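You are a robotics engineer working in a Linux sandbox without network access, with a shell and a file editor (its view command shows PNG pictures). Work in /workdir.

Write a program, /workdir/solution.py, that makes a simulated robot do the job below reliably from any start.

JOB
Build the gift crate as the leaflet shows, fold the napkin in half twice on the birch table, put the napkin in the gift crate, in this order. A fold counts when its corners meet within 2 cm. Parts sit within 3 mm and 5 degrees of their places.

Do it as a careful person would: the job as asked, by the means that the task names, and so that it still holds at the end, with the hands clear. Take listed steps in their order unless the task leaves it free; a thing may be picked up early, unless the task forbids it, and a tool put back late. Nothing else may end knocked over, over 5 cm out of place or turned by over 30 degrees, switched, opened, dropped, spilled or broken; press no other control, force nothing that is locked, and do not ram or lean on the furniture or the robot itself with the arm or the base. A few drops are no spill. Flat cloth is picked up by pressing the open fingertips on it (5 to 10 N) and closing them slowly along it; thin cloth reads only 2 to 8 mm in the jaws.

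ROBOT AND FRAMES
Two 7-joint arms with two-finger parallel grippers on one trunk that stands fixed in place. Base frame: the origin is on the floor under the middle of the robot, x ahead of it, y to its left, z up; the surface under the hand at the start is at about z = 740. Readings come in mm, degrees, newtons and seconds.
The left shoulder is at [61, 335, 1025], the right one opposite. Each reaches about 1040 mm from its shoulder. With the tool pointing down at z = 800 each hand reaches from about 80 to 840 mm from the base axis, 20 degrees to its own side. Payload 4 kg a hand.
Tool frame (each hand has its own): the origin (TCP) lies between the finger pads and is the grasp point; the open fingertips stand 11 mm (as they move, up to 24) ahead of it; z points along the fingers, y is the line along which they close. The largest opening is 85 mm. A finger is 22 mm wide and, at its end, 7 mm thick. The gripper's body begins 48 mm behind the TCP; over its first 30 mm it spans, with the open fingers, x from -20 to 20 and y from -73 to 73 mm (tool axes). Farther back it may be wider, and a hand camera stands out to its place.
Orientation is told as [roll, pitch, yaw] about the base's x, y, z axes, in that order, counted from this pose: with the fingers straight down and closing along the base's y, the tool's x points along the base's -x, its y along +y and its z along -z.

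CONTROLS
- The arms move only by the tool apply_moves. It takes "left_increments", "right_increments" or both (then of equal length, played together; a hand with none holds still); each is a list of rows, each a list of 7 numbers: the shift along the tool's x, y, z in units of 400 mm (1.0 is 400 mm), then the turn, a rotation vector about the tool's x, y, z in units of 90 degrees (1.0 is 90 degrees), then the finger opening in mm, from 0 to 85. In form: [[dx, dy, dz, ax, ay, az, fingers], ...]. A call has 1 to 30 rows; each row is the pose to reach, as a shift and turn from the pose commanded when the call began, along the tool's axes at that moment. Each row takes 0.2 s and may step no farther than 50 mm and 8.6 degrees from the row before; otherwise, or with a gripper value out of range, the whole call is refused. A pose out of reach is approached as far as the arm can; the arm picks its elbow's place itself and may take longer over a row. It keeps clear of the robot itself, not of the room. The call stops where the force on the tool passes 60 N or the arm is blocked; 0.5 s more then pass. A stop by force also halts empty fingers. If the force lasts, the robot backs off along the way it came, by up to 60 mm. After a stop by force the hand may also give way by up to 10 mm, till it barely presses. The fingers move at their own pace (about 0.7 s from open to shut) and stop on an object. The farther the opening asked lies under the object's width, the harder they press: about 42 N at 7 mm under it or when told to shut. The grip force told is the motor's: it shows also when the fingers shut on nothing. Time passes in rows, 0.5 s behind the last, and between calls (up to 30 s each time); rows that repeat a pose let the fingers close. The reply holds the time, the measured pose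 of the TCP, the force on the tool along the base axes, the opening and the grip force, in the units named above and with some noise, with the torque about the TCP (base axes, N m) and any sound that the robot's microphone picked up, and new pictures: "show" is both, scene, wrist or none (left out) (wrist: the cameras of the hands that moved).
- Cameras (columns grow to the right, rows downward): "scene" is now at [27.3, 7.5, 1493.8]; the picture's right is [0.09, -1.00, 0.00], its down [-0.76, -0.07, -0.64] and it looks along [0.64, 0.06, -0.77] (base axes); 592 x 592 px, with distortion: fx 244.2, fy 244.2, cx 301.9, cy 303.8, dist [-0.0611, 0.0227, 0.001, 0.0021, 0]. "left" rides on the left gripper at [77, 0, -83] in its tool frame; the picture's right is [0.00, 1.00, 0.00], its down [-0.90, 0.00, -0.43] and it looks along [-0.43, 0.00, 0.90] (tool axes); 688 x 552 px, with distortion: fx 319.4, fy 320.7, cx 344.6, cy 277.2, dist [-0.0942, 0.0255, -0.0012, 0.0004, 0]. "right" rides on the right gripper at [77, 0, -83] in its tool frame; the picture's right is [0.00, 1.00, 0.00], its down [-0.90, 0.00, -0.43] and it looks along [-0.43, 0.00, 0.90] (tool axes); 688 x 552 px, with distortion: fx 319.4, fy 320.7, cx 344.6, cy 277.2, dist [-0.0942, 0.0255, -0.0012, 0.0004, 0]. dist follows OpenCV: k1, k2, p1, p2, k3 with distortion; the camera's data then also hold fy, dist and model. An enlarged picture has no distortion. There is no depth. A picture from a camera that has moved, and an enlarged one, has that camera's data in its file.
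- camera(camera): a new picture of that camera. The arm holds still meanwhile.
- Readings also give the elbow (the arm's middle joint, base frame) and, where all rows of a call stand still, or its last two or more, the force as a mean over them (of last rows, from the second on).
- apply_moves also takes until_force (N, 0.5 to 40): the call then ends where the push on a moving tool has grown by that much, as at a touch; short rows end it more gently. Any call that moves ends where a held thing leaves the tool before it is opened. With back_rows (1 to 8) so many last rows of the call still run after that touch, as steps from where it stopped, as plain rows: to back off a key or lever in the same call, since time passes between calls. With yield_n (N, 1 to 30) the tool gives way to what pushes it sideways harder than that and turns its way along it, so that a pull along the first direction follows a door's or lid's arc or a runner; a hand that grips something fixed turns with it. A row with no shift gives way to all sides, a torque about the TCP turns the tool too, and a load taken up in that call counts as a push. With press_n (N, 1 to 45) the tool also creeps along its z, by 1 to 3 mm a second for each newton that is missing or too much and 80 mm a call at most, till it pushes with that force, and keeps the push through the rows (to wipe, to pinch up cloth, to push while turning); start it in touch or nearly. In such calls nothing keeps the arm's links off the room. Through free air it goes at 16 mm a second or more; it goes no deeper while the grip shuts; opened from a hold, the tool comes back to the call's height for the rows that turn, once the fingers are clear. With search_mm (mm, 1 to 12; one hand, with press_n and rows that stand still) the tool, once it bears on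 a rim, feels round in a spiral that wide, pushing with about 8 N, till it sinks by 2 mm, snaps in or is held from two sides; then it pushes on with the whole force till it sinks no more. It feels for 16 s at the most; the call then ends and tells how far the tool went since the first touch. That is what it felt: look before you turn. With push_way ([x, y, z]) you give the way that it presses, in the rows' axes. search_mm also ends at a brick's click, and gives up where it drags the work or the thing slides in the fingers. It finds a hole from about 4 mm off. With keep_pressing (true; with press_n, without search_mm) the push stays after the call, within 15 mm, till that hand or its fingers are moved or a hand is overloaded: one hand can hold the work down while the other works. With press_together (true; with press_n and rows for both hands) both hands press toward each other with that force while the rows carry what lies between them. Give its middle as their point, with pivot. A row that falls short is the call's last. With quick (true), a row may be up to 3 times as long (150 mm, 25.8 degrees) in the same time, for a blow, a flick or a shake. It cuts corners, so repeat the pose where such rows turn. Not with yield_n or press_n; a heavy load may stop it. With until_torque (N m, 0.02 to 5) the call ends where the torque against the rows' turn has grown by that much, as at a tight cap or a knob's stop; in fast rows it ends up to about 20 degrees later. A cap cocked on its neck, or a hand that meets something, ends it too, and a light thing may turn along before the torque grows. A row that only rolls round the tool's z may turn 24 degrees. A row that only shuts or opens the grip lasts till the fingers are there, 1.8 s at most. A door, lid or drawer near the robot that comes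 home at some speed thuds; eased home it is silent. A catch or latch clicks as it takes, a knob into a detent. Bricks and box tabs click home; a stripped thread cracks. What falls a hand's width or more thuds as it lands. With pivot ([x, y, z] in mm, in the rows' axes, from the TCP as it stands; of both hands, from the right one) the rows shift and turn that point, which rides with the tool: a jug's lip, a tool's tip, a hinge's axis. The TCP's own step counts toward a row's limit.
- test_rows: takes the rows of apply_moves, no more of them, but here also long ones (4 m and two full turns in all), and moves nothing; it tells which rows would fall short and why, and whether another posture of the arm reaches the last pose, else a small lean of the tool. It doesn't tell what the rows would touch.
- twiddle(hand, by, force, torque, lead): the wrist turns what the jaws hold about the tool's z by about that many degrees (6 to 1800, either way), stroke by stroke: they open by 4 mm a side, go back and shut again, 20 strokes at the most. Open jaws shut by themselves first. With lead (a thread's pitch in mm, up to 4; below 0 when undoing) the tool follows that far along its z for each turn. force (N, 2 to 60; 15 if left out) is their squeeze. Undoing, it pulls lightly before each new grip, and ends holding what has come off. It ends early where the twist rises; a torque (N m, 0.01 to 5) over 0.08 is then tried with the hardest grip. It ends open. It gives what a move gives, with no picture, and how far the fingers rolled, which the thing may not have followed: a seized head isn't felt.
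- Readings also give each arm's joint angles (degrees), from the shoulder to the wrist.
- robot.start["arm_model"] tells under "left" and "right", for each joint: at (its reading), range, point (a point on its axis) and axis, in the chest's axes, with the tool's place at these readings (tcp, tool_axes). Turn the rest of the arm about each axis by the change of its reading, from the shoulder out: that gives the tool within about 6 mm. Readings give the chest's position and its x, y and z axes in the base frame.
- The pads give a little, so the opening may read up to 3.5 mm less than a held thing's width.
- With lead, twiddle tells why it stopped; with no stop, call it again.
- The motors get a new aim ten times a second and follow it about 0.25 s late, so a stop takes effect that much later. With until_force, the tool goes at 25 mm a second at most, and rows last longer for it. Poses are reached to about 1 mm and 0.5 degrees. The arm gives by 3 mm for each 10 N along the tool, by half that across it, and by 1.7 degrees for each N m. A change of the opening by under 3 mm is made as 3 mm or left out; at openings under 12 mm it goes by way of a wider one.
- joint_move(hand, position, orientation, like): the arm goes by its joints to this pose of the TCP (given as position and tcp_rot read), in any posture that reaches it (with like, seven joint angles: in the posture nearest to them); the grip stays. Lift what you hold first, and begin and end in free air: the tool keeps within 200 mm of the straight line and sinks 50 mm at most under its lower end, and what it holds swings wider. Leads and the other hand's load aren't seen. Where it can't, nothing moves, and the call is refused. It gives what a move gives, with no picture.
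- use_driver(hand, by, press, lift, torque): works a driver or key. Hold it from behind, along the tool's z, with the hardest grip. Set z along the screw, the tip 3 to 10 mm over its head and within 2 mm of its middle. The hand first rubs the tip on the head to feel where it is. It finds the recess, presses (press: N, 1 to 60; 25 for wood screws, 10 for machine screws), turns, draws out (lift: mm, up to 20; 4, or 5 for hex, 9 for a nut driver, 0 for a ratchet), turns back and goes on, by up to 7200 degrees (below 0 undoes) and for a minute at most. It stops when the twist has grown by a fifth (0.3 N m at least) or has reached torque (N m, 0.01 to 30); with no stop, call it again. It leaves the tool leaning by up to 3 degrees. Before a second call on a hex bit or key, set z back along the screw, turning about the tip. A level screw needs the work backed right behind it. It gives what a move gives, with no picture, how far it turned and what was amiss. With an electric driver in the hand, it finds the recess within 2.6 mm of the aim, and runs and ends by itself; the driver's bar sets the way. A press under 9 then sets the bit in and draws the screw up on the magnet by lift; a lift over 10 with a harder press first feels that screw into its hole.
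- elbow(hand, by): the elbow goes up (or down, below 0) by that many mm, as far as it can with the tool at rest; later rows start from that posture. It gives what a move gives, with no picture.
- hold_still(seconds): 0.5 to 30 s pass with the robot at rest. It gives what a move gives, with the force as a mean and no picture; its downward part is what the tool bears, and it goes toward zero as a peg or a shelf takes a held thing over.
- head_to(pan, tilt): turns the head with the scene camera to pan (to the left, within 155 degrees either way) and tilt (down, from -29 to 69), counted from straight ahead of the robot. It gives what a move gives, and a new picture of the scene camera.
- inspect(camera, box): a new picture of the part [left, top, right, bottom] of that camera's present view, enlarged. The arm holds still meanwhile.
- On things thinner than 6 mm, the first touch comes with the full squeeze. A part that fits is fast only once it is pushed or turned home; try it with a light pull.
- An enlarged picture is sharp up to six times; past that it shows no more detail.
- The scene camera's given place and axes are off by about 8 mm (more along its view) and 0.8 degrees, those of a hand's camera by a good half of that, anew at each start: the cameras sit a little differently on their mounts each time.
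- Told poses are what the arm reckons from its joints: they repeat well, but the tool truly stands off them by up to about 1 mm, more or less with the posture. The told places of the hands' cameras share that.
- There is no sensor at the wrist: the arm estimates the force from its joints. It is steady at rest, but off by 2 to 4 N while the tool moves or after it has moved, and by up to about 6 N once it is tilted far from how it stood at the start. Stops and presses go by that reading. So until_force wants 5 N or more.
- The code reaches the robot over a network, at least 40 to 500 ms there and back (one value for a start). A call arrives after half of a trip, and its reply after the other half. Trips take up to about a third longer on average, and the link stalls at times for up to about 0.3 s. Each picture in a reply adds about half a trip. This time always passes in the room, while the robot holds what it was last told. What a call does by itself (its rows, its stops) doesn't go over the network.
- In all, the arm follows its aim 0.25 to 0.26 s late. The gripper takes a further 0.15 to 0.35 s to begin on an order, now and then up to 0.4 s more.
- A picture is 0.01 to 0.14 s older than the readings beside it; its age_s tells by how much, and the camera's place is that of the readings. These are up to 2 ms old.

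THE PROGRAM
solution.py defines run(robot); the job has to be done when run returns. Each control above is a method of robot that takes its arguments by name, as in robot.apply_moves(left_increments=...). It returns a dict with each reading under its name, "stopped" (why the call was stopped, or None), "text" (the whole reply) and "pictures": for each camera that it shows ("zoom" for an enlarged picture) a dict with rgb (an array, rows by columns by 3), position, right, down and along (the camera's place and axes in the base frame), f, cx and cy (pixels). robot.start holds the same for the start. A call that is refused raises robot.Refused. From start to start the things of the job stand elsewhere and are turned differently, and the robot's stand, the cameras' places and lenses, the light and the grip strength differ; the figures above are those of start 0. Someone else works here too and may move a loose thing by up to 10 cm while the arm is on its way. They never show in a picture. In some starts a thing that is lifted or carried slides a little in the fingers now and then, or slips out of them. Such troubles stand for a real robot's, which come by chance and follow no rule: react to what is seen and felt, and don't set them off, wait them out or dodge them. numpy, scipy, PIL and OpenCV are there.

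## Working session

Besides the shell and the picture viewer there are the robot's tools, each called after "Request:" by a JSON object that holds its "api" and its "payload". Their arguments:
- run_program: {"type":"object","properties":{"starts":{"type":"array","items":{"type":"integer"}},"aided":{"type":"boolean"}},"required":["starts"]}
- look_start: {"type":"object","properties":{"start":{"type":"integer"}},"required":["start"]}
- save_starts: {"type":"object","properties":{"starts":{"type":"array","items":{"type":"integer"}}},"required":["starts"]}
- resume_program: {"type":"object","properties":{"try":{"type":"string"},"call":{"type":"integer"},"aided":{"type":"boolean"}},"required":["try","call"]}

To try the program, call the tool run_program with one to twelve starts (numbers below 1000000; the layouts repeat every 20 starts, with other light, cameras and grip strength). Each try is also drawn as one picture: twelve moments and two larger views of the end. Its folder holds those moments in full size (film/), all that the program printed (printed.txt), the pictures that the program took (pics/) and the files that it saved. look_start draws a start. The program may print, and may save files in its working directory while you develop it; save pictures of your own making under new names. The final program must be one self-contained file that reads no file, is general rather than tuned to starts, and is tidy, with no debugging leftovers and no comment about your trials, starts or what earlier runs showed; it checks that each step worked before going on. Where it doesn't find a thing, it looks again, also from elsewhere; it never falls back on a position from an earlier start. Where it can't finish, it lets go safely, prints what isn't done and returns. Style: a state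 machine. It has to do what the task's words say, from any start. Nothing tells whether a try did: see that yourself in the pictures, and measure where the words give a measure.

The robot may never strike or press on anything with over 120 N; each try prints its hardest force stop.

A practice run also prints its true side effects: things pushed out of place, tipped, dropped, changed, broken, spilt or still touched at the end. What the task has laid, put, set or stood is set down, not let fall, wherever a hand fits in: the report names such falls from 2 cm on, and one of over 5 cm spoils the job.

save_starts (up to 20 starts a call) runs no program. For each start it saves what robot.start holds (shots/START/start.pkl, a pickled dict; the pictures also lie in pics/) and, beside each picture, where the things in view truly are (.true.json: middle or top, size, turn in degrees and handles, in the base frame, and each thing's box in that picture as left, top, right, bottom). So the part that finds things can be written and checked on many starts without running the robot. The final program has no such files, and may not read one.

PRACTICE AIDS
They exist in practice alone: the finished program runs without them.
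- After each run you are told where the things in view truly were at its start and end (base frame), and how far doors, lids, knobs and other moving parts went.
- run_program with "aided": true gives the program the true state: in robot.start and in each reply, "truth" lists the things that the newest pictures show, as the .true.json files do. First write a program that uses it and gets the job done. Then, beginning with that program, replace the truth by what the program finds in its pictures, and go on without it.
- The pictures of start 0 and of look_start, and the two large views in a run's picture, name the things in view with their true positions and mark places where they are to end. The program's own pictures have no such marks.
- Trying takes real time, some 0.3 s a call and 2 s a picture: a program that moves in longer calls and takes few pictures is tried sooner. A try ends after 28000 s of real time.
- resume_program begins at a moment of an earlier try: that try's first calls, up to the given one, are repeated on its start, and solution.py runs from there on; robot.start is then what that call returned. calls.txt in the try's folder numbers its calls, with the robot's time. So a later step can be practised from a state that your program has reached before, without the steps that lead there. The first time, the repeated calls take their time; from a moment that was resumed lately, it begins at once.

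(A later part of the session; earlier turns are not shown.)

Request:
{"api": "run_program", "payload": {"starts": [160,161,162,163,166,167,169,170,171,172,174,176], "aided": true}}

```text
start 160: the program ran to its end; ended at 355 s after 178 calls; force stops 0; side effects: none; picture: runs/095_start160/film.png
truly, at the start (base frame, mm): gift crate middle [453.0, -53.0, 770.0], turned -102.0 degrees; purple slat middle [298.0, -368.0, 752.0], turned -90.0 degrees; purple slat middle [334.0, -370.0, 752.0], turned -90.0 degrees; orange slat middle [511.0, -368.0, 752.0], turned -90.0 degrees; orange slat middle [547.0, -370.0, 752.0], turned -90.0 degrees; purple slat middle [369.0, -372.0, 752.0], turned -90.0 degrees; purple slat middle [405.0, -368.0, 752.0], turned -90.0 degrees; orange slat middle [582.0, -372.0, 752.0], turned -90.0 degrees; orange slat middle [780.0, -375.0, 744.0], turned -71.0 degrees; purple slat middle [440.0, -370.0, 752.0], turned -90.0 degrees; purple slat middle [476.0, -372.0, 752.0], turned -90.0 degrees; napkin middle [671.0, 378.0, 759.0], its own corners [[612.0, 483.0, 745.0], [576.0, 305.0, 756.0], [726.0, 270.0, 745.0], [768.0, 447.0, 745.0]], 30% lying open; birch table top [548.0, 50.0, 740.0], turned -90.0 degrees; gift crate top [453.0, -53.0, 751.0], turned -102.0 degrees; slat board middle [458.0, -370.0, 744.0], turned -90.0 degrees; crate leaflet middle [725.0, 7.0, 873.0], turned -91.0 degrees
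truly, at the end (base frame, mm): gift crate middle [453.0, -53.0, 770.0], turned -102.0 degrees; purple slat middle [298.0, -368.0, 752.0], turned -90.0 degrees; purple slat middle [334.0, -370.0, 752.0], turned -90.0 degrees; orange slat middle [511.0, -368.0, 752.0], turned -90.0 degrees; orange slat middle [547.0, -370.0, 752.0], turned -90.0 degrees; purple slat middle [369.0, -372.0, 752.0], turned -90.0 degrees; purple slat middle [405.0, -368.0, 752.0], turned -90.0 degrees; orange slat middle [582.0, -372.0, 752.0], turned -90.0 degrees; orange slat middle [780.0, -375.0, 744.0], turned -71.0 degrees; purple slat middle [440.0, -370.0, 752.0], turned -90.0 degrees; purple slat middle [476.0, -372.0, 752.0], turned -90.0 degrees; napkin middle [425.0, 285.0, 748.0], its own corners [[495.0, 363.0, 747.0], [499.0, 383.0, 753.0], [531.0, 361.0, 743.0], [349.0, 188.0, 741.0]], 31% lying open; birch table top [548.0, 50.0, 740.0], turned -90.0 degrees; gift crate top [453.0, -53.0, 751.0], turned -102.0 degrees; napkin tray middle [672.0, 377.0, 748.0], turned -101.0 degrees; slat board middle [458.0, -370.0, 744.0], turned -90.0 degrees

start 161: the program ran to its end; ended at 348 s after 179 calls; force stops 0; side effects: none; picture: runs/095_start161/film.png
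truly, at the start (base frame, mm): gift crate middle [400.0, -20.0, 770.0], turned -73.0 degrees; purple slat middle [218.0, -189.0, 744.0], turned -89.0 degrees; purple slat middle [284.0, -320.0, 752.0], turned -90.0 degrees; orange slat middle [461.0, -318.0, 752.0], turned -90.0 degrees; orange slat middle [497.0, -320.0, 752.0], turned -90.0 degrees; purple slat middle [319.0, -322.0, 752.0], turned -90.0 degrees; purple slat middle [355.0, -318.0, 752.0], turned -90.0 degrees; orange slat middle [636.0, -317.0, 744.0], turned -90.0 degrees; orange slat middle [568.0, -318.0, 752.0], turned -90.0 degrees; purple slat middle [390.0, -320.0, 752.0], turned -90.0 degrees; purple slat middle [426.0, -322.0, 752.0], turned -90.0 degrees; napkin middle [614.0, 462.0, 759.0], its own corners [[556.0, 567.0, 745.0], [519.0, 389.0, 756.0], [669.0, 353.0, 745.0], [712.0, 530.0, 745.0]], 30% lying open; birch table top [498.0, 100.0, 740.0], turned -90.0 degrees; gift crate top [400.0, -20.0, 751.0], turned -73.0 degrees; slat board middle [408.0, -320.0, 744.0], turned -90.0 degrees; crate leaflet middle [669.0, 36.0, 873.0], turned -91.0 degrees
truly, at the end (base frame, mm): gift crate middle [400.0, -20.0, 770.0], turned -73.0 degrees; purple slat middle [218.0, -189.0, 744.0], turned -89.0 degrees; purple slat middle [284.0, -320.0, 752.0], turned -90.0 degrees; orange slat middle [461.0, -318.0, 752.0], turned -90.0 degrees; orange slat middle [497.0, -320.0, 752.0], turned -90.0 degrees; purple slat middle [319.0, -322.0, 752.0], turned -90.0 degrees; purple slat middle [355.0, -318.0, 752.0], turned -90.0 degrees; orange slat middle [636.0, -317.0, 744.0], turned -90.0 degrees; orange slat middle [568.0, -318.0, 752.0], turned -90.0 degrees; purple slat middle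 [390.0, -320.0, 752.0], turned -90.0 degrees; purple slat middle [426.0, -322.0, 752.0], turned -90.0 degrees; napkin middle [378.0, 290.0, 751.0], its own corners [[446.0, 362.0, 755.0], [468.0, 368.0, 747.0], [475.0, 366.0, 742.0], [274.0, 196.0, 742.0]], 31% lying open; birch table top [498.0, 100.0, 740.0], turned -90.0 degrees; gift crate top [400.0, -20.0, 751.0], turned -73.0 degrees; napkin tray middle [615.0, 461.0, 748.0], turned -101.0 degrees; crate leaflet middle [669.0, 36.0, 873.0], turned -91.0 degrees

start 162: the program ran to its end; ended at 331 s after 173 calls; force stops 0; side effects: none; picture: runs/095_start162/film.png
truly, at the start (base frame, mm): gift crate middle [412.0, -24.0, 770.0], turned -102.0 degrees; purple slat middle [248.0, -318.0, 752.0], turned -90.0 degrees; purple slat middle [284.0, -320.0, 752.0], turned -90.0 degrees; orange slat middle [461.0, -318.0, 752.0], turned -90.0 degrees; orange slat middle [673.0, -325.0, 744.0], turned 87.0 degrees; purple slat middle [319.0, -322.0, 752.0], turned -90.0 degrees; purple slat middle [355.0, -318.0, 752.0], turned -90.0 degrees; orange slat middle [532.0, -322.0, 752.0], turned -90.0 degrees; orange slat middle [568.0, -318.0, 752.0], turned -90.0 degrees; purple slat middle [390.0, -320.0, 752.0], turned -90.0 degrees; purple slat middle [426.0, -322.0, 752.0], turned -90.0 degrees; napkin middle [661.0, 436.0, 759.0], its own corners [[597.0, 538.0, 745.0], [570.0, 358.0, 756.0], [722.0, 331.0, 745.0], [754.0, 509.0, 745.0]], 30% lying open; birch table top [498.0, 100.0, 740.0], turned -90.0 degrees; gift crate top [412.0, -24.0, 751.0], turned -102.0 degrees; crate leaflet middle [676.0, 55.0, 873.0], turned -90.0 degrees; slat board middle [408.0, -320.0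, 744.0], turned -90.0 degrees
truly, at the end (base frame, mm): gift crate middle [412.0, -24.0, 770.0], turned -102.0 degrees; purple slat middle [248.0, -318.0, 752.0], turned -90.0 degrees; purple slat middle [284.0, -320.0, 752.0], turned -90.0 degrees; orange slat middle [461.0, -318.0, 752.0], turned -90.0 degrees; orange slat middle [673.0, -325.0, 744.0], turned 87.0 degrees; purple slat middle [319.0, -322.0, 752.0], turned -90.0 degrees; purple slat middle [355.0, -318.0, 752.0], turned -90.0 degrees; orange slat middle [532.0, -322.0, 752.0], turned -90.0 degrees; orange slat middle [568.0, -318.0, 752.0], turned -90.0 degrees; purple slat middle [390.0, -320.0, 752.0], turned -90.0 degrees; purple slat middle [426.0, -322.0, 752.0], turned -90.0 degrees; napkin middle [401.0, 303.0, 746.0], its own corners [[477.0, 380.0, 754.0], [481.0, 378.0, 746.0], [486.0, 365.0, 741.0], [460.0, 363.0, 753.0]], 27% lying open; birch table top [498.0, 100.0, 740.0], turned -90.0 degrees; gift crate top [412.0, -24.0, 751.0], turned -102.0 degrees; napkin tray middle [662.0, 435.0, 748.0], turned -98.0 degrees; crate leaflet middle [676.0, 55.0, 873.0], turned -90.0 degrees

start 163: the program ran to its end; ended at 317 s after 182 calls; force stops 0; side effects: none; picture: runs/095_start163/film.png
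truly, at the start (base frame, mm): gift crate middle [391.0, -134.0, 770.0], turned -84.0 degrees; purple slat middle [248.0, -418.0, 752.0], turned -90.0 degrees; purple slat middle [284.0, -420.0, 752.0], turned -90.0 degrees; orange slat middle [461.0, -418.0, 752.0], turned -90.0 degrees; orange slat middle [497.0, -420.0, 752.0], turned -90.0 degrees; purple slat middle [319.0, -422.0, 752.0], turned -90.0 degrees; purple slat middle [355.0, -418.0, 752.0], turned -90.0 degrees; orange slat middle [532.0, -422.0, 752.0], turned -90.0 degrees; orange slat middle [685.0, -449.0, 744.0], turned -71.0 degrees; purple slat middle [390.0, -420.0, 752.0], turned -90.0 degrees; purple slat middle [426.0, -422.0, 752.0], turned -90.0 degrees; napkin middle [671.0, 365.0, 759.0], its own corners [[601.0, 463.0, 745.0], [585.0, 281.0, 756.0], [739.0, 264.0, 745.0], [760.0, 444.0, 745.0]], 30% lying open; birch table top [498.0, 0.0, 740.0], turned -90.0 degrees; gift crate top [391.0, -134.0, 751.0], turned -84.0 degrees; slat board middle [408.0, -420.0, 744.0], turned -90.0 degrees; crate leaflet middle [649.0, -48.0, 873.0], turned -90.0 degrees
truly, at the end (base frame, mm): gift crate middle [391.0, -134.0, 770.0], turned -84.0 degrees; purple slat middle [248.0, -418.0, 752.0], turned -90.0 degrees; purple slat middle [284.0, -420.0, 752.0], turned -90.0 degrees; orange slat middle [461.0, -418.0, 752.0], turned -90.0 degrees; orange slat middle [497.0, -420.0, 752.0], turned -90.0 degrees; purple slat middle [319.0, -422.0, 752.0], turned -90.0 degrees; purple slat middle [355.0, -418.0, 752.0], turned -90.0 degrees; orange slat middle [532.0, -422.0, 752.0], turned -90.0 degrees; orange slat middle [685.0, -449.0, 744.0], turned -71.0 degrees; purple slat middle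 [390.0, -420.0, 752.0], turned -90.0 degrees; purple slat middle [426.0, -422.0, 752.0], turned -90.0 degrees; napkin middle [394.0, 289.0, 748.0], its own corners [[313.0, 372.0, 741.0], [319.0, 365.0, 751.0], [324.0, 358.0, 755.0], [403.0, 217.0, 742.0]], 26% lying open; birch table top [498.0, 0.0, 740.0], turned -90.0 degrees; gift crate top [391.0, -134.0, 751.0], turned -84.0 degrees; crate leaflet middle [649.0, -48.0, 873.0], turned -90.0 degrees; napkin tray middle [672.0, 364.0, 748.0], turned -94.0 degrees

start 166: the program ran to its end; ended at 343 s after 178 calls; force stops 0; side effects: none; picture: runs/095_start166/film.png
truly, at the start (base frame, mm): gift crate middle [388.0, -170.0, 770.0], turned -110.0 degrees; purple slat middle [224.0, -502.0, 744.0], turned 88.0 degrees; purple slat middle [284.0, -470.0, 752.0], turned -90.0 degrees; orange slat middle [461.0, -468.0, 752.0], turned -90.0 degrees; orange slat middle [497.0, -470.0, 752.0], turned -90.0 degrees; purple slat middle [319.0, -472.0, 752.0], turned -90.0 degrees; purple slat middle [355.0, -468.0, 752.0], turned -90.0 degrees; orange slat middle [532.0, -472.0, 752.0], turned -90.0 degrees; orange slat middle [700.0, -472.0, 744.0], turned 117.0 degrees; purple slat middle [390.0, -470.0, 752.0], turned -90.0 degrees; purple slat middle [426.0, -472.0, 752.0], turned -90.0 degrees; napkin middle [656.0, 243.0, 759.0], its own corners [[577.0, 334.0, 745.0], [578.0, 152.0, 756.0], [732.0, 149.0, 745.0], [737.0, 330.0, 745.0]], 30% lying open; birch table top [498.0, -50.0, 740.0], turned -90.0 degrees; gift crate top [388.0, -170.0, 751.0], turned -110.0 degrees; slat board middle [408.0, -470.0, 744.0], turned -90.0 degrees; crate leaflet middle [677.0, -93.0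, 873.0], turned -89.0 degrees
truly, at the end (base frame, mm): gift crate middle [388.0, -170.0, 770.0], turned -110.0 degrees; purple slat middle [224.0, -502.0, 744.0], turned 88.0 degrees; purple slat middle [284.0, -470.0, 752.0], turned -90.0 degrees; orange slat middle [461.0, -468.0, 752.0], turned -90.0 degrees; orange slat middle [497.0, -470.0, 752.0], turned -90.0 degrees; purple slat middle [319.0, -472.0, 752.0], turned -90.0 degrees; purple slat middle [355.0, -468.0, 752.0], turned -90.0 degrees; orange slat middle [532.0, -472.0, 752.0], turned -90.0 degrees; orange slat middle [700.0, -472.0, 744.0], turned 117.0 degrees; purple slat middle [390.0, -470.0, 752.0], turned -90.0 degrees; purple slat middle [426.0, -472.0, 752.0], turned -90.0 degrees; napkin middle [396.0, 287.0, 749.0], its own corners [[320.0, 376.0, 745.0], [318.0, 378.0, 749.0], [322.0, 362.0, 754.0], [403.0, 211.0, 742.0]], 27% lying open; birch table top [498.0, -50.0, 740.0], turned -90.0 degrees; gift crate top [388.0, -170.0, 751.0], turned -110.0 degrees; napkin tray middle [657.0, 242.0, 748.0], turned -89.0 degrees; crate leaflet middle [677.0, -93.0, 873.0], turned -89.0 degrees

start 167: the program ran to its end; ended at 383 s after 186 calls; force stops 0; side effects: none; picture: runs/095_start167/film.png
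truly, at the start (base frame, mm): gift crate middle [413.0, -169.0, 770.0], turned -100.0 degrees; purple slat middle [248.0, -468.0, 752.0], turned -90.0 degrees; purple slat middle [284.0, -470.0, 752.0], turned -90.0 degrees; orange slat middle [461.0, -468.0, 752.0], turned -90.0 degrees; orange slat middle [497.0, -470.0, 752.0], turned -90.0 degrees; purple slat middle [324.0, -441.0, 752.0], turned 91.0 degrees; purple slat middle [355.0, -468.0, 752.0], turned -90.0 degrees; orange slat middle [698.0, -494.0, 744.0], turned 104.0 degrees; orange slat middle [541.0, -529.0, 752.0], turned 93.0 degrees; purple slat middle [390.0, -470.0, 752.0], turned -90.0 degrees; purple slat middle [426.0, -472.0, 752.0], turned -90.0 degrees; napkin middle [675.0, 279.0, 759.0], its own corners [[599.0, 372.0, 745.0], [594.0, 191.0, 756.0], [748.0, 182.0, 745.0], [759.0, 363.0, 745.0]], 30% lying open; birch table top [498.0, -50.0, 740.0], turned -90.0 degrees; gift crate top [413.0, -169.0, 751.0], turned -100.0 degrees; crate leaflet middle [667.0, -96.0, 873.0], turned -91.0 degrees; slat board middle [408.0, -470.0, 744.0], turned -90.0 degrees
truly, at the end (base frame, mm): gift crate middle [413.0, -169.0, 770.0], turned -100.0 degrees; purple slat middle [248.0, -468.0, 752.0], turned -90.0 degrees; purple slat middle [284.0, -470.0, 752.0], turned -90.0 degrees; orange slat middle [461.0, -468.0, 752.0], turned -90.0 degrees; orange slat middle [497.0, -470.0, 752.0], turned -90.0 degrees; purple slat middle [324.0, -441.0, 752.0], turned 91.0 degrees; purple slat middle [355.0, -468.0, 752.0], turned -90.0 degrees; orange slat middle [698.0, -494.0, 744.0], turned 104.0 degrees; orange slat middle [541.0, -529.0, 752.0], turned 93.0 degrees; purple slat middle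 [390.0, -470.0, 752.0], turned -90.0 degrees; purple slat middle [426.0, -472.0, 752.0], turned -90.0 degrees; napkin middle [426.0, 298.0, 747.0], its own corners [[493.0, 330.0, 741.0], [403.0, 340.0, 750.0], [451.0, 204.0, 742.0], [460.0, 274.0, 740.0]], 19% lying open; birch table top [498.0, -50.0, 740.0], turned -90.0 degrees; gift crate top [413.0, -169.0, 751.0], turned -100.0 degrees; napkin tray middle [676.0, 278.0, 748.0], turned -91.0 degrees; crate leaflet middle [667.0, -96.0, 873.0], turned -91.0 degrees

start 169: the program ran to its end; ended at 312 s after 138 calls; force stops 0; side effects: none; picture: runs/095_start169/film.png
truly, at the start (base frame, mm): gift crate middle [464.0, -178.0, 770.0], turned -96.0 degrees; purple slat middle [292.0, -474.0, 752.0], turned -88.0 degrees; purple slat middle [327.0, -475.0, 752.0], turned -88.0 degrees; orange slat middle [505.0, -467.0, 752.0], turned -88.0 degrees; orange slat middle [540.0, -468.0, 752.0], turned -88.0 degrees; purple slat middle [363.0, -476.0, 752.0], turned -88.0 degrees; purple slat middle [398.0, -470.0, 752.0], turned -88.0 degrees; orange slat middle [576.0, -469.0, 752.0], turned -88.0 degrees; orange slat middle [743.0, -466.0, 744.0], turned -65.0 degrees; purple slat middle [434.0, -471.0, 752.0], turned -88.0 degrees; purple slat middle [469.0, -472.0, 752.0], turned -88.0 degrees; napkin middle [674.0, 353.0, 759.0], its own corners [[627.0, 463.0, 745.0], [572.0, 290.0, 756.0], [717.0, 239.0, 745.0], [778.0, 410.0, 745.0]], 30% lying open; birch table top [548.0, -50.0, 740.0], turned -90.0 degrees; gift crate top [464.0, -178.0, 751.0], turned -96.0 degrees; slat board middle [451.0, -471.0, 744.0], turned -88.0 degrees; crate leaflet middle [718.0, -94.0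, 873.0], turned -90.0 degrees
truly, at the end (base frame, mm): gift crate middle [464.0, -178.0, 770.0], turned -96.0 degrees; purple slat middle [292.0, -474.0, 752.0], turned -88.0 degrees; purple slat middle [327.0, -475.0, 752.0], turned -88.0 degrees; orange slat middle [505.0, -467.0, 752.0], turned -88.0 degrees; orange slat middle [540.0, -468.0, 752.0], turned -88.0 degrees; purple slat middle [363.0, -476.0, 752.0], turned -88.0 degrees; purple slat middle [398.0, -470.0, 752.0], turned -88.0 degrees; orange slat middle [576.0, -469.0, 752.0], turned -88.0 degrees; orange slat middle [743.0, -466.0, 744.0], turned -65.0 degrees; purple slat middle [434.0, -471.0, 752.0], turned -88.0 degrees; purple slat middle [469.0, -472.0, 752.0], turned -88.0 degrees; napkin middle [449.0, 321.0, 744.0], its own corners [[376.0, 395.0, 742.0], [372.0, 400.0, 756.0], [377.0, 381.0, 755.0], [375.0, 390.0, 741.0]], 27% lying open; birch table top [548.0, -50.0, 740.0], turned -90.0 degrees; gift crate top [464.0, -178.0, 751.0], turned -96.0 degrees; napkin tray middle [675.0, 351.0, 748.0], turned -107.0 degrees

start 170: the program ran to its end; ended at 400 s after 183 calls; force stops 0; side effects: none; picture: runs/095_start170/film.png
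truly, at the start (base frame, mm): gift crate middle [420.0, -177.0, 770.0], turned -98.0 degrees; purple slat middle [248.0, -468.0, 752.0], turned -90.0 degrees; purple slat middle [284.0, -470.0, 752.0], turned -90.0 degrees; orange slat middle [461.0, -468.0, 752.0], turned -90.0 degrees; orange slat middle [497.0, -470.0, 752.0], turned -90.0 degrees; purple slat middle [319.0, -472.0, 752.0], turned -90.0 degrees; purple slat middle [355.0, -468.0, 752.0], turned -90.0 degrees; orange slat middle [532.0, -472.0, 752.0], turned -90.0 degrees; orange slat middle [664.0, -395.0, 749.0], turned -158.0 degrees; purple slat middle [390.0, -470.0, 752.0], turned -90.0 degrees; purple slat middle [426.0, -472.0, 752.0], turned -90.0 degrees; napkin middle [659.0, 278.0, 759.0], its own corners [[610.0, 387.0, 745.0], [558.0, 213.0, 756.0], [705.0, 165.0, 745.0], [762.0, 337.0, 745.0]], 30% lying open; birch table top [498.0, -50.0, 740.0], turned -90.0 degrees; gift crate top [420.0, -177.0, 751.0], turned -98.0 degrees; slat board middle [408.0, -470.0, 744.0], turned -90.0 degrees; crate leaflet middle [675.0, -98.0, 873.0], turned -89.0 degrees
truly, at the end (base frame, mm): gift crate middle [420.0, -177.0, 770.0], turned -98.0 degrees; purple slat middle [248.0, -468.0, 752.0], turned -90.0 degrees; purple slat middle [284.0, -470.0, 752.0], turned -90.0 degrees; orange slat middle [461.0, -468.0, 752.0], turned -90.0 degrees; orange slat middle [497.0, -470.0, 752.0], turned -90.0 degrees; purple slat middle [319.0, -472.0, 752.0], turned -90.0 degrees; purple slat middle [355.0, -468.0, 752.0], turned -90.0 degrees; orange slat middle [532.0, -472.0, 752.0], turned -90.0 degrees; orange slat middle [664.0, -395.0, 749.0], turned -158.0 degrees; purple slat middle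 [390.0, -470.0, 752.0], turned -90.0 degrees; purple slat middle [426.0, -472.0, 752.0], turned -90.0 degrees; napkin middle [375.0, 274.0, 749.0], its own corners [[297.0, 258.0, 757.0], [438.0, 366.0, 762.0], [485.0, 363.0, 745.0], [312.0, 172.0, 741.0]], 30% lying open; birch table top [498.0, -50.0, 740.0], turned -90.0 degrees; gift crate top [420.0, -177.0, 751.0], turned -98.0 degrees; napkin tray middle [660.0, 276.0, 748.0], turned -106.0 degrees; crate leaflet middle [675.0, -98.0, 873.0], turned -89.0 degrees

start 171: the program ran to its end; ended at 311 s after 146 calls; force stops 0; side effects: none; picture: runs/095_start171/film.png
truly, at the start (base frame, mm): gift crate middle [453.0, -188.0, 770.0], turned -94.0 degrees; purple slat middle [293.0, -409.0, 752.0], turned -93.0 degrees; purple slat middle [334.0, -470.0, 752.0], turned -90.0 degrees; orange slat middle [511.0, -468.0, 752.0], turned -90.0 degrees; orange slat middle [547.0, -470.0, 752.0], turned -90.0 degrees; purple slat middle [365.0, -517.0, 752.0], turned 89.0 degrees; purple slat middle [405.0, -468.0, 752.0], turned -90.0 degrees; orange slat middle [582.0, -472.0, 752.0], turned -90.0 degrees; orange slat middle [708.0, -471.0, 744.0], turned 117.0 degrees; purple slat middle [440.0, -470.0, 752.0], turned -90.0 degrees; purple slat middle [476.0, -472.0, 752.0], turned -90.0 degrees; napkin middle [658.0, 317.0, 759.0], its own corners [[584.0, 412.0, 745.0], [576.0, 230.0, 756.0], [730.0, 219.0, 745.0], [743.0, 400.0, 745.0]], 30% lying open; birch table top [548.0, -50.0, 740.0], turned -90.0 degrees; gift crate top [453.0, -188.0, 751.0], turned -94.0 degrees; slat board middle [458.0, -470.0, 744.0], turned -90.0 degrees; crate leaflet middle [698.0, -108.0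, 873.0], turned -89.0 degrees
truly, at the end (base frame, mm): gift crate middle [453.0, -188.0, 770.0], turned -94.0 degrees; purple slat middle [293.0, -409.0, 752.0], turned -93.0 degrees; purple slat middle [334.0, -470.0, 752.0], turned -90.0 degrees; orange slat middle [511.0, -468.0, 752.0], turned -90.0 degrees; orange slat middle [547.0, -470.0, 752.0], turned -90.0 degrees; purple slat middle [365.0, -517.0, 752.0], turned 89.0 degrees; purple slat middle [405.0, -468.0, 752.0], turned -90.0 degrees; orange slat middle [582.0, -472.0, 752.0], turned -90.0 degrees; orange slat middle [708.0, -471.0, 744.0], turned 117.0 degrees; purple slat middle [440.0, -470.0, 752.0], turned -90.0 degrees; purple slat middle [476.0, -472.0, 752.0], turned -90.0 degrees; napkin middle [450.0, 318.0, 744.0], its own corners [[376.0, 393.0, 742.0], [381.0, 378.0, 750.0], [380.0, 392.0, 754.0], [376.0, 389.0, 741.0]], 26% lying open; birch table top [548.0, -50.0, 740.0], turned -90.0 degrees; gift crate top [453.0, -188.0, 751.0], turned -94.0 degrees; napkin tray middle [659.0, 316.0, 748.0], turned -92.0 degrees

start 172: the program ran to its end; ended at 297 s after 145 calls; force stops 0; side effects: none; picture: runs/095_start172/film.png
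truly, at the start (base frame, mm): gift crate middle [473.0, -202.0, 770.0], turned -87.0 degrees; purple slat middle [287.0, -407.0, 752.0], turned -96.0 degrees; purple slat middle [334.0, -470.0, 752.0], turned -90.0 degrees; orange slat middle [762.0, -470.0, 744.0], turned 105.0 degrees; orange slat middle [547.0, -470.0, 752.0], turned -90.0 degrees; purple slat middle [369.0, -472.0, 752.0], turned -90.0 degrees; purple slat middle [405.0, -468.0, 752.0], turned -90.0 degrees; orange slat middle [582.0, -472.0, 752.0], turned -90.0 degrees; orange slat middle [618.0, -468.0, 752.0], turned -90.0 degrees; purple slat middle [440.0, -470.0, 752.0], turned -90.0 degrees; purple slat middle [476.0, -472.0, 752.0], turned -90.0 degrees; napkin middle [662.0, 291.0, 759.0], its own corners [[573.0, 372.0, 745.0], [594.0, 192.0, 756.0], [748.0, 205.0, 745.0], [733.0, 386.0, 745.0]], 30% lying open; birch table top [548.0, -50.0, 740.0], turned -90.0 degrees; gift crate top [473.0, -202.0, 751.0], turned -87.0 degrees; slat board middle [458.0, -470.0, 744.0], turned -90.0 degrees; crate leaflet middle [723.0, -96.0, 873.0], turned -92.0 degrees
truly, at the end (base frame, mm): gift crate middle [473.0, -202.0, 770.0], turned -87.0 degrees; purple slat middle [287.0, -407.0, 752.0], turned -96.0 degrees; purple slat middle [334.0, -470.0, 752.0], turned -90.0 degrees; orange slat middle [762.0, -470.0, 744.0], turned 105.0 degrees; orange slat middle [547.0, -470.0, 752.0], turned -90.0 degrees; purple slat middle [369.0, -472.0, 752.0], turned -90.0 degrees; purple slat middle [405.0, -468.0, 752.0], turned -90.0 degrees; orange slat middle [582.0, -472.0, 752.0], turned -90.0 degrees; orange slat middle [618.0, -468.0, 752.0], turned -90.0 degrees; purple slat middle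 [440.0, -470.0, 752.0], turned -90.0 degrees; purple slat middle [476.0, -472.0, 752.0], turned -90.0 degrees; napkin middle [451.0, 322.0, 744.0], its own corners [[377.0, 397.0, 743.0], [376.0, 402.0, 756.0], [384.0, 390.0, 759.0], [377.0, 389.0, 741.0]], 27% lying open; birch table top [548.0, -50.0, 740.0], turned -90.0 degrees; gift crate top [473.0, -202.0, 751.0], turned -87.0 degrees; napkin tray middle [663.0, 290.0, 748.0], turned -83.0 degrees

start 174: the program ran to its end; ended at 280 s after 144 calls; force stops 0; side effects: none; picture: runs/095_start174/film.png
truly, at the start (base frame, mm): gift crate middle [502.0, -185.0, 770.0], turned -80.0 degrees; purple slat middle [348.0, -468.0, 752.0], turned -90.0 degrees; purple slat middle [384.0, -470.0, 752.0], turned -90.0 degrees; orange slat middle [561.0, -468.0, 752.0], turned -90.0 degrees; orange slat middle [597.0, -470.0, 752.0], turned -90.0 degrees; purple slat middle [419.0, -472.0, 752.0], turned -90.0 degrees; purple slat middle [455.0, -468.0, 752.0], turned -90.0 degrees; orange slat middle [733.0, -479.0, 744.0], turned -98.0 degrees; orange slat middle [668.0, -468.0, 752.0], turned -90.0 degrees; purple slat middle [490.0, -470.0, 752.0], turned -90.0 degrees; purple slat middle [526.0, -472.0, 752.0], turned -90.0 degrees; napkin middle [757.0, 267.0, 759.0], its own corners [[659.0, 336.0, 745.0], [704.0, 160.0, 756.0], [855.0, 194.0, 745.0], [815.0, 371.0, 745.0]], 30% lying open; birch table top [598.0, -50.0, 740.0], turned -90.0 degrees; gift crate top [502.0, -185.0, 751.0], turned -80.0 degrees; slat board middle [508.0, -470.0, 744.0], turned -90.0 degrees; crate leaflet middle [766.0, -105.0, 873.0], turned -91.0 degrees
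truly, at the end (base frame, mm): gift crate middle [502.0, -185.0, 770.0], turned -80.0 degrees; purple slat middle [348.0, -468.0, 752.0], turned -90.0 degrees; purple slat middle [384.0, -470.0, 752.0], turned -90.0 degrees; orange slat middle [561.0, -468.0, 752.0], turned -90.0 degrees; orange slat middle [597.0, -470.0, 752.0], turned -90.0 degrees; purple slat middle [419.0, -472.0, 752.0], turned -90.0 degrees; purple slat middle [455.0, -468.0, 752.0], turned -90.0 degrees; orange slat middle [733.0, -479.0, 744.0], turned -98.0 degrees; orange slat middle [668.0, -468.0, 752.0], turned -90.0 degrees; purple slat middle [490.0, -470.0, 752.0], turned -90.0 degrees; purple slat middle [526.0, -472.0, 752.0], turned -90.0 degrees; napkin middle [504.0, 326.0, 744.0], its own corners [[421.0, 391.0, 741.0], [426.0, 395.0, 756.0], [431.0, 380.0, 755.0], [422.0, 388.0, 741.0]], 26% lying open; birch table top [598.0, -50.0, 740.0], turned -90.0 degrees; gift crate top [502.0, -185.0, 751.0], turned -80.0 degrees; napkin tray middle [759.0, 267.0, 748.0], turned -75.0 degrees

start 176: the program ran to its end; ended at 367 s after 174 calls; force stops 0; side effects: none; picture: runs/095_start176/film.png
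truly, at the start (base frame, mm): gift crate middle [396.0, -196.0, 770.0], turned -86.0 degrees; purple slat middle [248.0, -468.0, 752.0], turned -90.0 degrees; purple slat middle [284.0, -470.0, 752.0], turned -90.0 degrees; orange slat middle [461.0, -468.0, 752.0], turned -90.0 degrees; orange slat middle [497.0, -470.0, 752.0], turned -90.0 degrees; purple slat middle [319.0, -472.0, 752.0], turned -90.0 degrees; purple slat middle [355.0, -468.0, 752.0], turned -90.0 degrees; orange slat middle [532.0, -472.0, 752.0], turned -90.0 degrees; orange slat middle [643.0, -469.0, 749.0], turned 128.0 degrees; purple slat middle [390.0, -470.0, 752.0], turned -90.0 degrees; purple slat middle [426.0, -472.0, 752.0], turned -90.0 degrees; napkin middle [638.0, 325.0, 759.0], its own corners [[566.0, 421.0, 745.0], [554.0, 240.0, 756.0], [708.0, 225.0, 745.0], [725.0, 406.0, 745.0]], 30% lying open; birch table top [498.0, -50.0, 740.0], turned -90.0 degrees; gift crate top [396.0, -196.0, 751.0], turned -86.0 degrees; crate leaflet middle [657.0, -97.0, 873.0], turned -94.0 degrees; slat board middle [408.0, -470.0, 744.0], turned -90.0 degrees
truly, at the end (base frame, mm): gift crate middle [396.0, -196.0, 770.0], turned -86.0 degrees; purple slat middle [248.0, -468.0, 752.0], turned -90.0 degrees; purple slat middle [284.0, -470.0, 752.0], turned -90.0 degrees; orange slat middle [461.0, -468.0, 752.0], turned -90.0 degrees; orange slat middle [497.0, -470.0, 752.0], turned -90.0 degrees; purple slat middle [319.0, -472.0, 752.0], turned -90.0 degrees; purple slat middle [355.0, -468.0, 752.0], turned -90.0 degrees; orange slat middle [532.0, -472.0, 752.0], turned -90.0 degrees; orange slat middle [643.0, -469.0, 749.0], turned 128.0 degrees; purple slat middle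 [390.0, -470.0, 752.0], turned -90.0 degrees; purple slat middle [426.0, -472.0, 752.0], turned -90.0 degrees; napkin middle [390.0, 292.0, 748.0], its own corners [[310.0, 378.0, 741.0], [312.0, 362.0, 750.0], [312.0, 372.0, 754.0], [450.0, 234.0, 741.0]], 27% lying open; birch table top [498.0, -50.0, 740.0], turned -90.0 degrees; gift crate top [396.0, -196.0, 751.0], turned -86.0 degrees; napkin tray middle [639.0, 324.0, 748.0], turned -93.0 degrees; slat board middle [408.0, -470.0, 744.0], turned -90.0 degrees
```

```bash
cd /workdir; bash dev/sh 95 "VAR|HALF|plough|QUARTER|pat|down|IN|int|TROU" 150 | sed 's/^plough \(\[[^]]*\]\) \[[^]]*\]/pl \1/; s/ d03=[0-9]* d12=[0-9]*//' | grep -v "^$" | cut -c1-130
```

```text
## runs/095_start160
VAR 0 {'tau': 0,'height': 20,'away': 25,15} {'flip': True,'fin': 14}
HALF T[379,459|372,145|379,146|379,459] all=314 [0 0] [-7 -1]
pl [2.4,4.1] T[377,457|378,172|384,172|379,459] all=287
QUARTER T[376,459|377,462,760|380,456,757|379,461] all=19
pat 6 10 T[377,459|377,468,756|383,461|380,460] all=17
pl [3.2,3.6] T[405,458|395,466,750|403,456,764|400,458] all=24
down T[485,368,749|475,376,755|483,366,770|360,187] all=222
IN T[493,362,749|502,381,755|529,362|349,187] all=251
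pat 6 10 T[494,363,747|498,383,753|531,361|349,188] all=251
pat 22 10 T[495,363,747|499,383,753|531,361|349,188] all=251
## runs/095_start161
VAR 1 {'tau': 30,'height': 20} {'flip': True,'fin': 14}
HALF T[325,502|318,184|324,180|324,498] all=322 [1 4] [-6 4]
pl [3.9,3.9] T[324,500|322,208|328,208|324,498] all=292
QUARTER T[322,501|323,502,756|328,494,757|323,498] all=18
pat 6 10 T[318,501|321,504,755|329,490,754|319,498] all=20
pl [3.9,4.5] T[352,499|342,509,745|352,497,762|345,496] all=23
down T[433,369,749|424,379,753|434,366,770|284,193] all=233
IN T[447,364,756|461,377,756|473,367|274,196] all=262
pat 6 10 T[447,365,755|465,368,749|474,367|274,196] all=263
pat 22 10 T[446,362,755|468,368,747|475,366|274,196] all=263
## runs/095_start162
VAR 2 {'tau': 0,'height': 20,'away': 25,15,'inset': 40} {'flip': True,'fin': 14}
HALF T[328,490|320,174|327,168|326,485] all=322 [2 5] [-7 6]
pl [4.1,4.1] T[328,491|324,206|332,206|326,485] all=285
QUARTER T[327,491|326,481,757|335,470,756|326,485] all=26
pat 6 10 T[327,491|329,483,757|334,467,756|326,485] all=29
pl [5.3,2.4] T[356,491|349,489,751|358,479,767|357,483] all=27
down T[437,380,751|431,378,758|440,369,775|438,372,748] all=27
IN T[467,379,755|476,377,751|485,365|460,362,756] all=29
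pat 6 10 T[474,380,754|479,378,747|486,365|459,363,754] all=30
pat 22 10 T[477,380,754|481,378,746|486,365|460,363,753] all=29
## runs/095_start163
VAR 3 {'tau': 0,'height': 20,'away': 25,15} {'flip': False,'fin': 14,'height': 18}
HALF T[334,393|326,76|333,74|331,383] all=319 [ 3 10] [-7 2]
pl [4,4] T[332,391|331,101|340,101|332,383] all=290
QUARTER T[331,394|331,390,756|341,379,755|332,385] all=22
pat 6 10 T[328,393|334,385,751|339,374,754|329,384] all=25
pl [11.6,12.7] T[355,390|354,383,756|363,372,763|341,381] all=32
down T[347,372,756|346,363,771|348,353,782|403,217] all=165
IN T[318,372|317,363,754|326,357,764|403,217] all=177
pat 6 10 T[314,373|319,365,751|325,358,755|403,217] all=180
pat 22 10 T[313,372|319,365,751|324,358,755|403,217] all=179
## runs/095_start166
VAR 6 {'tau': 30,'height': 20} {'flip': False,'fin': 14,'height': 18}
HALF T[329,400|319,85|326,78|326,390] all=322 [ 3 10] [-7 7]
pl [3.6,4] T[329,399|324,107,745|331,107|326,390] all=292
QUARTER T[329,402|325,392,757|329,381,755|327,391] all=25
pat 6 10 T[329,402|325,395,756|332,381,757|327,391] all=26
pl [3.6,3.6] T[355,398,749|347,400,745|354,394,767|339,388] all=30
down T[342,374,763|334,376,759|342,368,781|403,211] all=180
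IN T[328,374,750|319,377,753|325,362,765|403,211] all=186
pat 6 10 T[321,376,745|318,377,749|322,362,754|403,211] all=187
pat 22 10 T[320,376,745|318,378,749|322,362,754|403,211] all=188
## runs/095_start167
VAR 7 {'tau': 0,'height': 20,'away': 25,15,'inset': 40} {'flip': False,'fin': 14,'height': 18}
HALF T[324,396|316,81|323,73|324,387] all=323 [0 9] [-7 8]
pl [4.6,1.5] T[323,395|325,111,747|330,105|324,387] all=290
QUARTER T[323,398|319,377,752|459,222|324,389] all=222
pat 6 10 T[323,398|319,377,752|459,222|324,389] all=222
pl [1.9,8.4] T[380,409|364,388,751|461,211|349,386] all=214
down T[492,331|403,339,751|450,205|460,274] all=142
IN T[493,330|404,339,751|450,205|460,274] all=142
pat 6 10 T[493,330|403,340,750|451,204|460,274] all=144
pat 22 10 T[493,330|403,340,750|451,204|460,274] all=144
## runs/095_start169
VAR 9 {'tau': 0,'height': 20,'away': 25,15} {'flip': True,'fin': 38}
HALF T[377,395|369,77|376,75|376,390] all=320 [1 5] [-7 2]
pl [3.6,4] T[377,394|373,101|380,101|376,390] all=293
QUARTER T[376,395|375,397,757|378,385,757|376,391] all=19
pat 6 10 T[376,395|372,400,756|377,381,755|375,390] all=20
int the arm fell short
int t=310.5 left p=[389.9 339.1 781.5] rot=[3.9,-10.8,-93.2] F=[6.4,44.9,2.7] w=43.6 q=[-14,32,-3,130,-31,20,-46] stop=None [273,3
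int t=309.6 right p=[375.3 256 776.1] rot=[4.1,12,-88.4] F=[-0.1,-22.3,2.3] w=42.9 q=[48,59,-27,70,29,44,12] stop=None [305.9,-70,
int []
int []
## runs/095_start170
VAR 10 {'tau': 30,'height': 20} {'flip': True,'fin': 38}
HALF T[328,396|322,78|326,75|326,392] all=321 [2 4] [-4 3]
pl [4.4,6.8] T[328,396|326,102|330,102|326,392] all=294
QUARTER T[328,397|329,389,758|336,385,757|326,392] all=20
pat 6 10 T[327,396|327,395,753|334,388,752|325,391] all=15
pl [3.2,4] T[356,393|348,374,760|359,380,763|353,389] all=28
down T[300,261,767|439,367,765|441,367,768|315,177] all=230
IN T[295,257,757|434,365,762|481,363,746|310,171] all=257
pat 6 10 T[297,258,757|438,366,762|485,363,745|312,172] all=258
pat 22 10 T[297,258,757|438,366,762|485,363,745|312,172] all=258
## runs/095_start171
VAR 11 {'tau': 0,'height': 20,'away': 25,15,'inset': 40} {'flip': True,'fin': 38}
HALF T[379,394|369,77|376,73|376,389] all=321 [3 5] [-7 4]
pl [3.2,3.6] T[377,392|375,111,747|386,100|376,389] all=292
QUARTER T[377,393|373,387,756|384,393,759|376,389] all=20
pat 6 10 T[376,393|383,378,749|382,394,753|376,389] all=18
int the arm fell short
int t=309.5 left p=[396.5 344.4 781.6] rot=[3.8,-10.9,-94.1] F=[10.5,55.2,-2.9] w=42.8 q=[-13,32,0,128,-32,22,-43] stop=None [277,
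int t=308.4 right p=[373.7 254.3 777.4] rot=[3.9,11.9,-90.2] F=[-0.7,-20.5,6] w=43.2 q=[47,58,-28,71,30,45,9] stop=None [306,-71,1
int []
int []
## runs/095_start172
VAR 12 {'tau': 0,'height': 20,'away': 25,15} {'flip': False,'fin': 38,'height': 18}
HALF T[379,396,745|369,79|374,74|376,388] all=322 [3 8] [-5 5]
pl [4.2,2.7] T[377,395,745|373,102|379,101|376,388] all=294
QUARTER T[377,397|375,397,757|380,386,757|376,388] all=18
pat 6 10 T[377,397|376,402,756|384,390,759|377,389] all=20
int an arm fell short
int t=296.4 left p=[400.9 347.5 783.6] rot=[4.6,-12.6,-94.2] F=[13.3,45,0.4] w=43.7 q=[-19,33,-5,128,-29,22,-44] stop=None [272,40
int t=296.4 right p=[388.4 247 786.9] rot=[5.3,10.9,-90.6] F=[-11.4,-43.2,-0.5] w=42.9 q=[47,58,-28,70,32,47,8] stop=None [309,-75
int []
int []
## runs/095_start174
VAR 14 {'tau': 30,'height': 20} {'flip': False,'fin': 38,'height': 18}
HALF T[425,396|420,78|423,73|425,392] all=323 [0 4] [-3 5]
pl [3.5,4.3] T[425,395|428,100|431,100|426,391] all=295
QUARTER T[421,391|427,392,756|431,382,757|422,388] all=21
pat 6 10 T[421,391|426,395,756|432,380,755|422,388] all=21
int the arm fell short
int t=279.5 left p=[446.3 343.5 782.6] rot=[4.1,-10.6,-86.7] F=[15.7,44.8,1.8] w=43.7 q=[-5,34,8,122,-36,26,-49] stop=None [295.9,
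int t=278.5 right p=[433.1 256.2 776.6] rot=[4.5,12.4,-83] F=[-1,-22.3,4.2] w=42.9 q=[42,63,-32,62,31,50,24] stop=None [342,-84,12
int []
int []
## runs/095_start176
VAR 16 {'tau': 0,'height': 20,'away': 25,15,'inset': 40} {'flip': False,'fin': 38,'height': 18}
HALF T[328,394|320,77|327,75|327,390] all=319 [1 4] [-7 2]
pl [2.7,4] T[325,391|326,113,748|335,103|327,389] all=288
QUARTER T[325,394|324,384,756|331,387,761|327,392] all=21
pat 6 10 T[325,394|325,378,752|330,389,755|327,392] all=19
pl [12,12] T[344,394|339,372,747|353,385,766|339,390] all=28
down T[340,378,755|333,368,769|344,365,787|450,234] all=182
IN T[319,377|315,362,758|317,370,769|450,234] all=194
pat 6 10 T[311,378|312,362,751|313,372,753|450,234] all=200
pat 22 10 T[310,378|312,362,750|312,372,754|450,234] all=201
```

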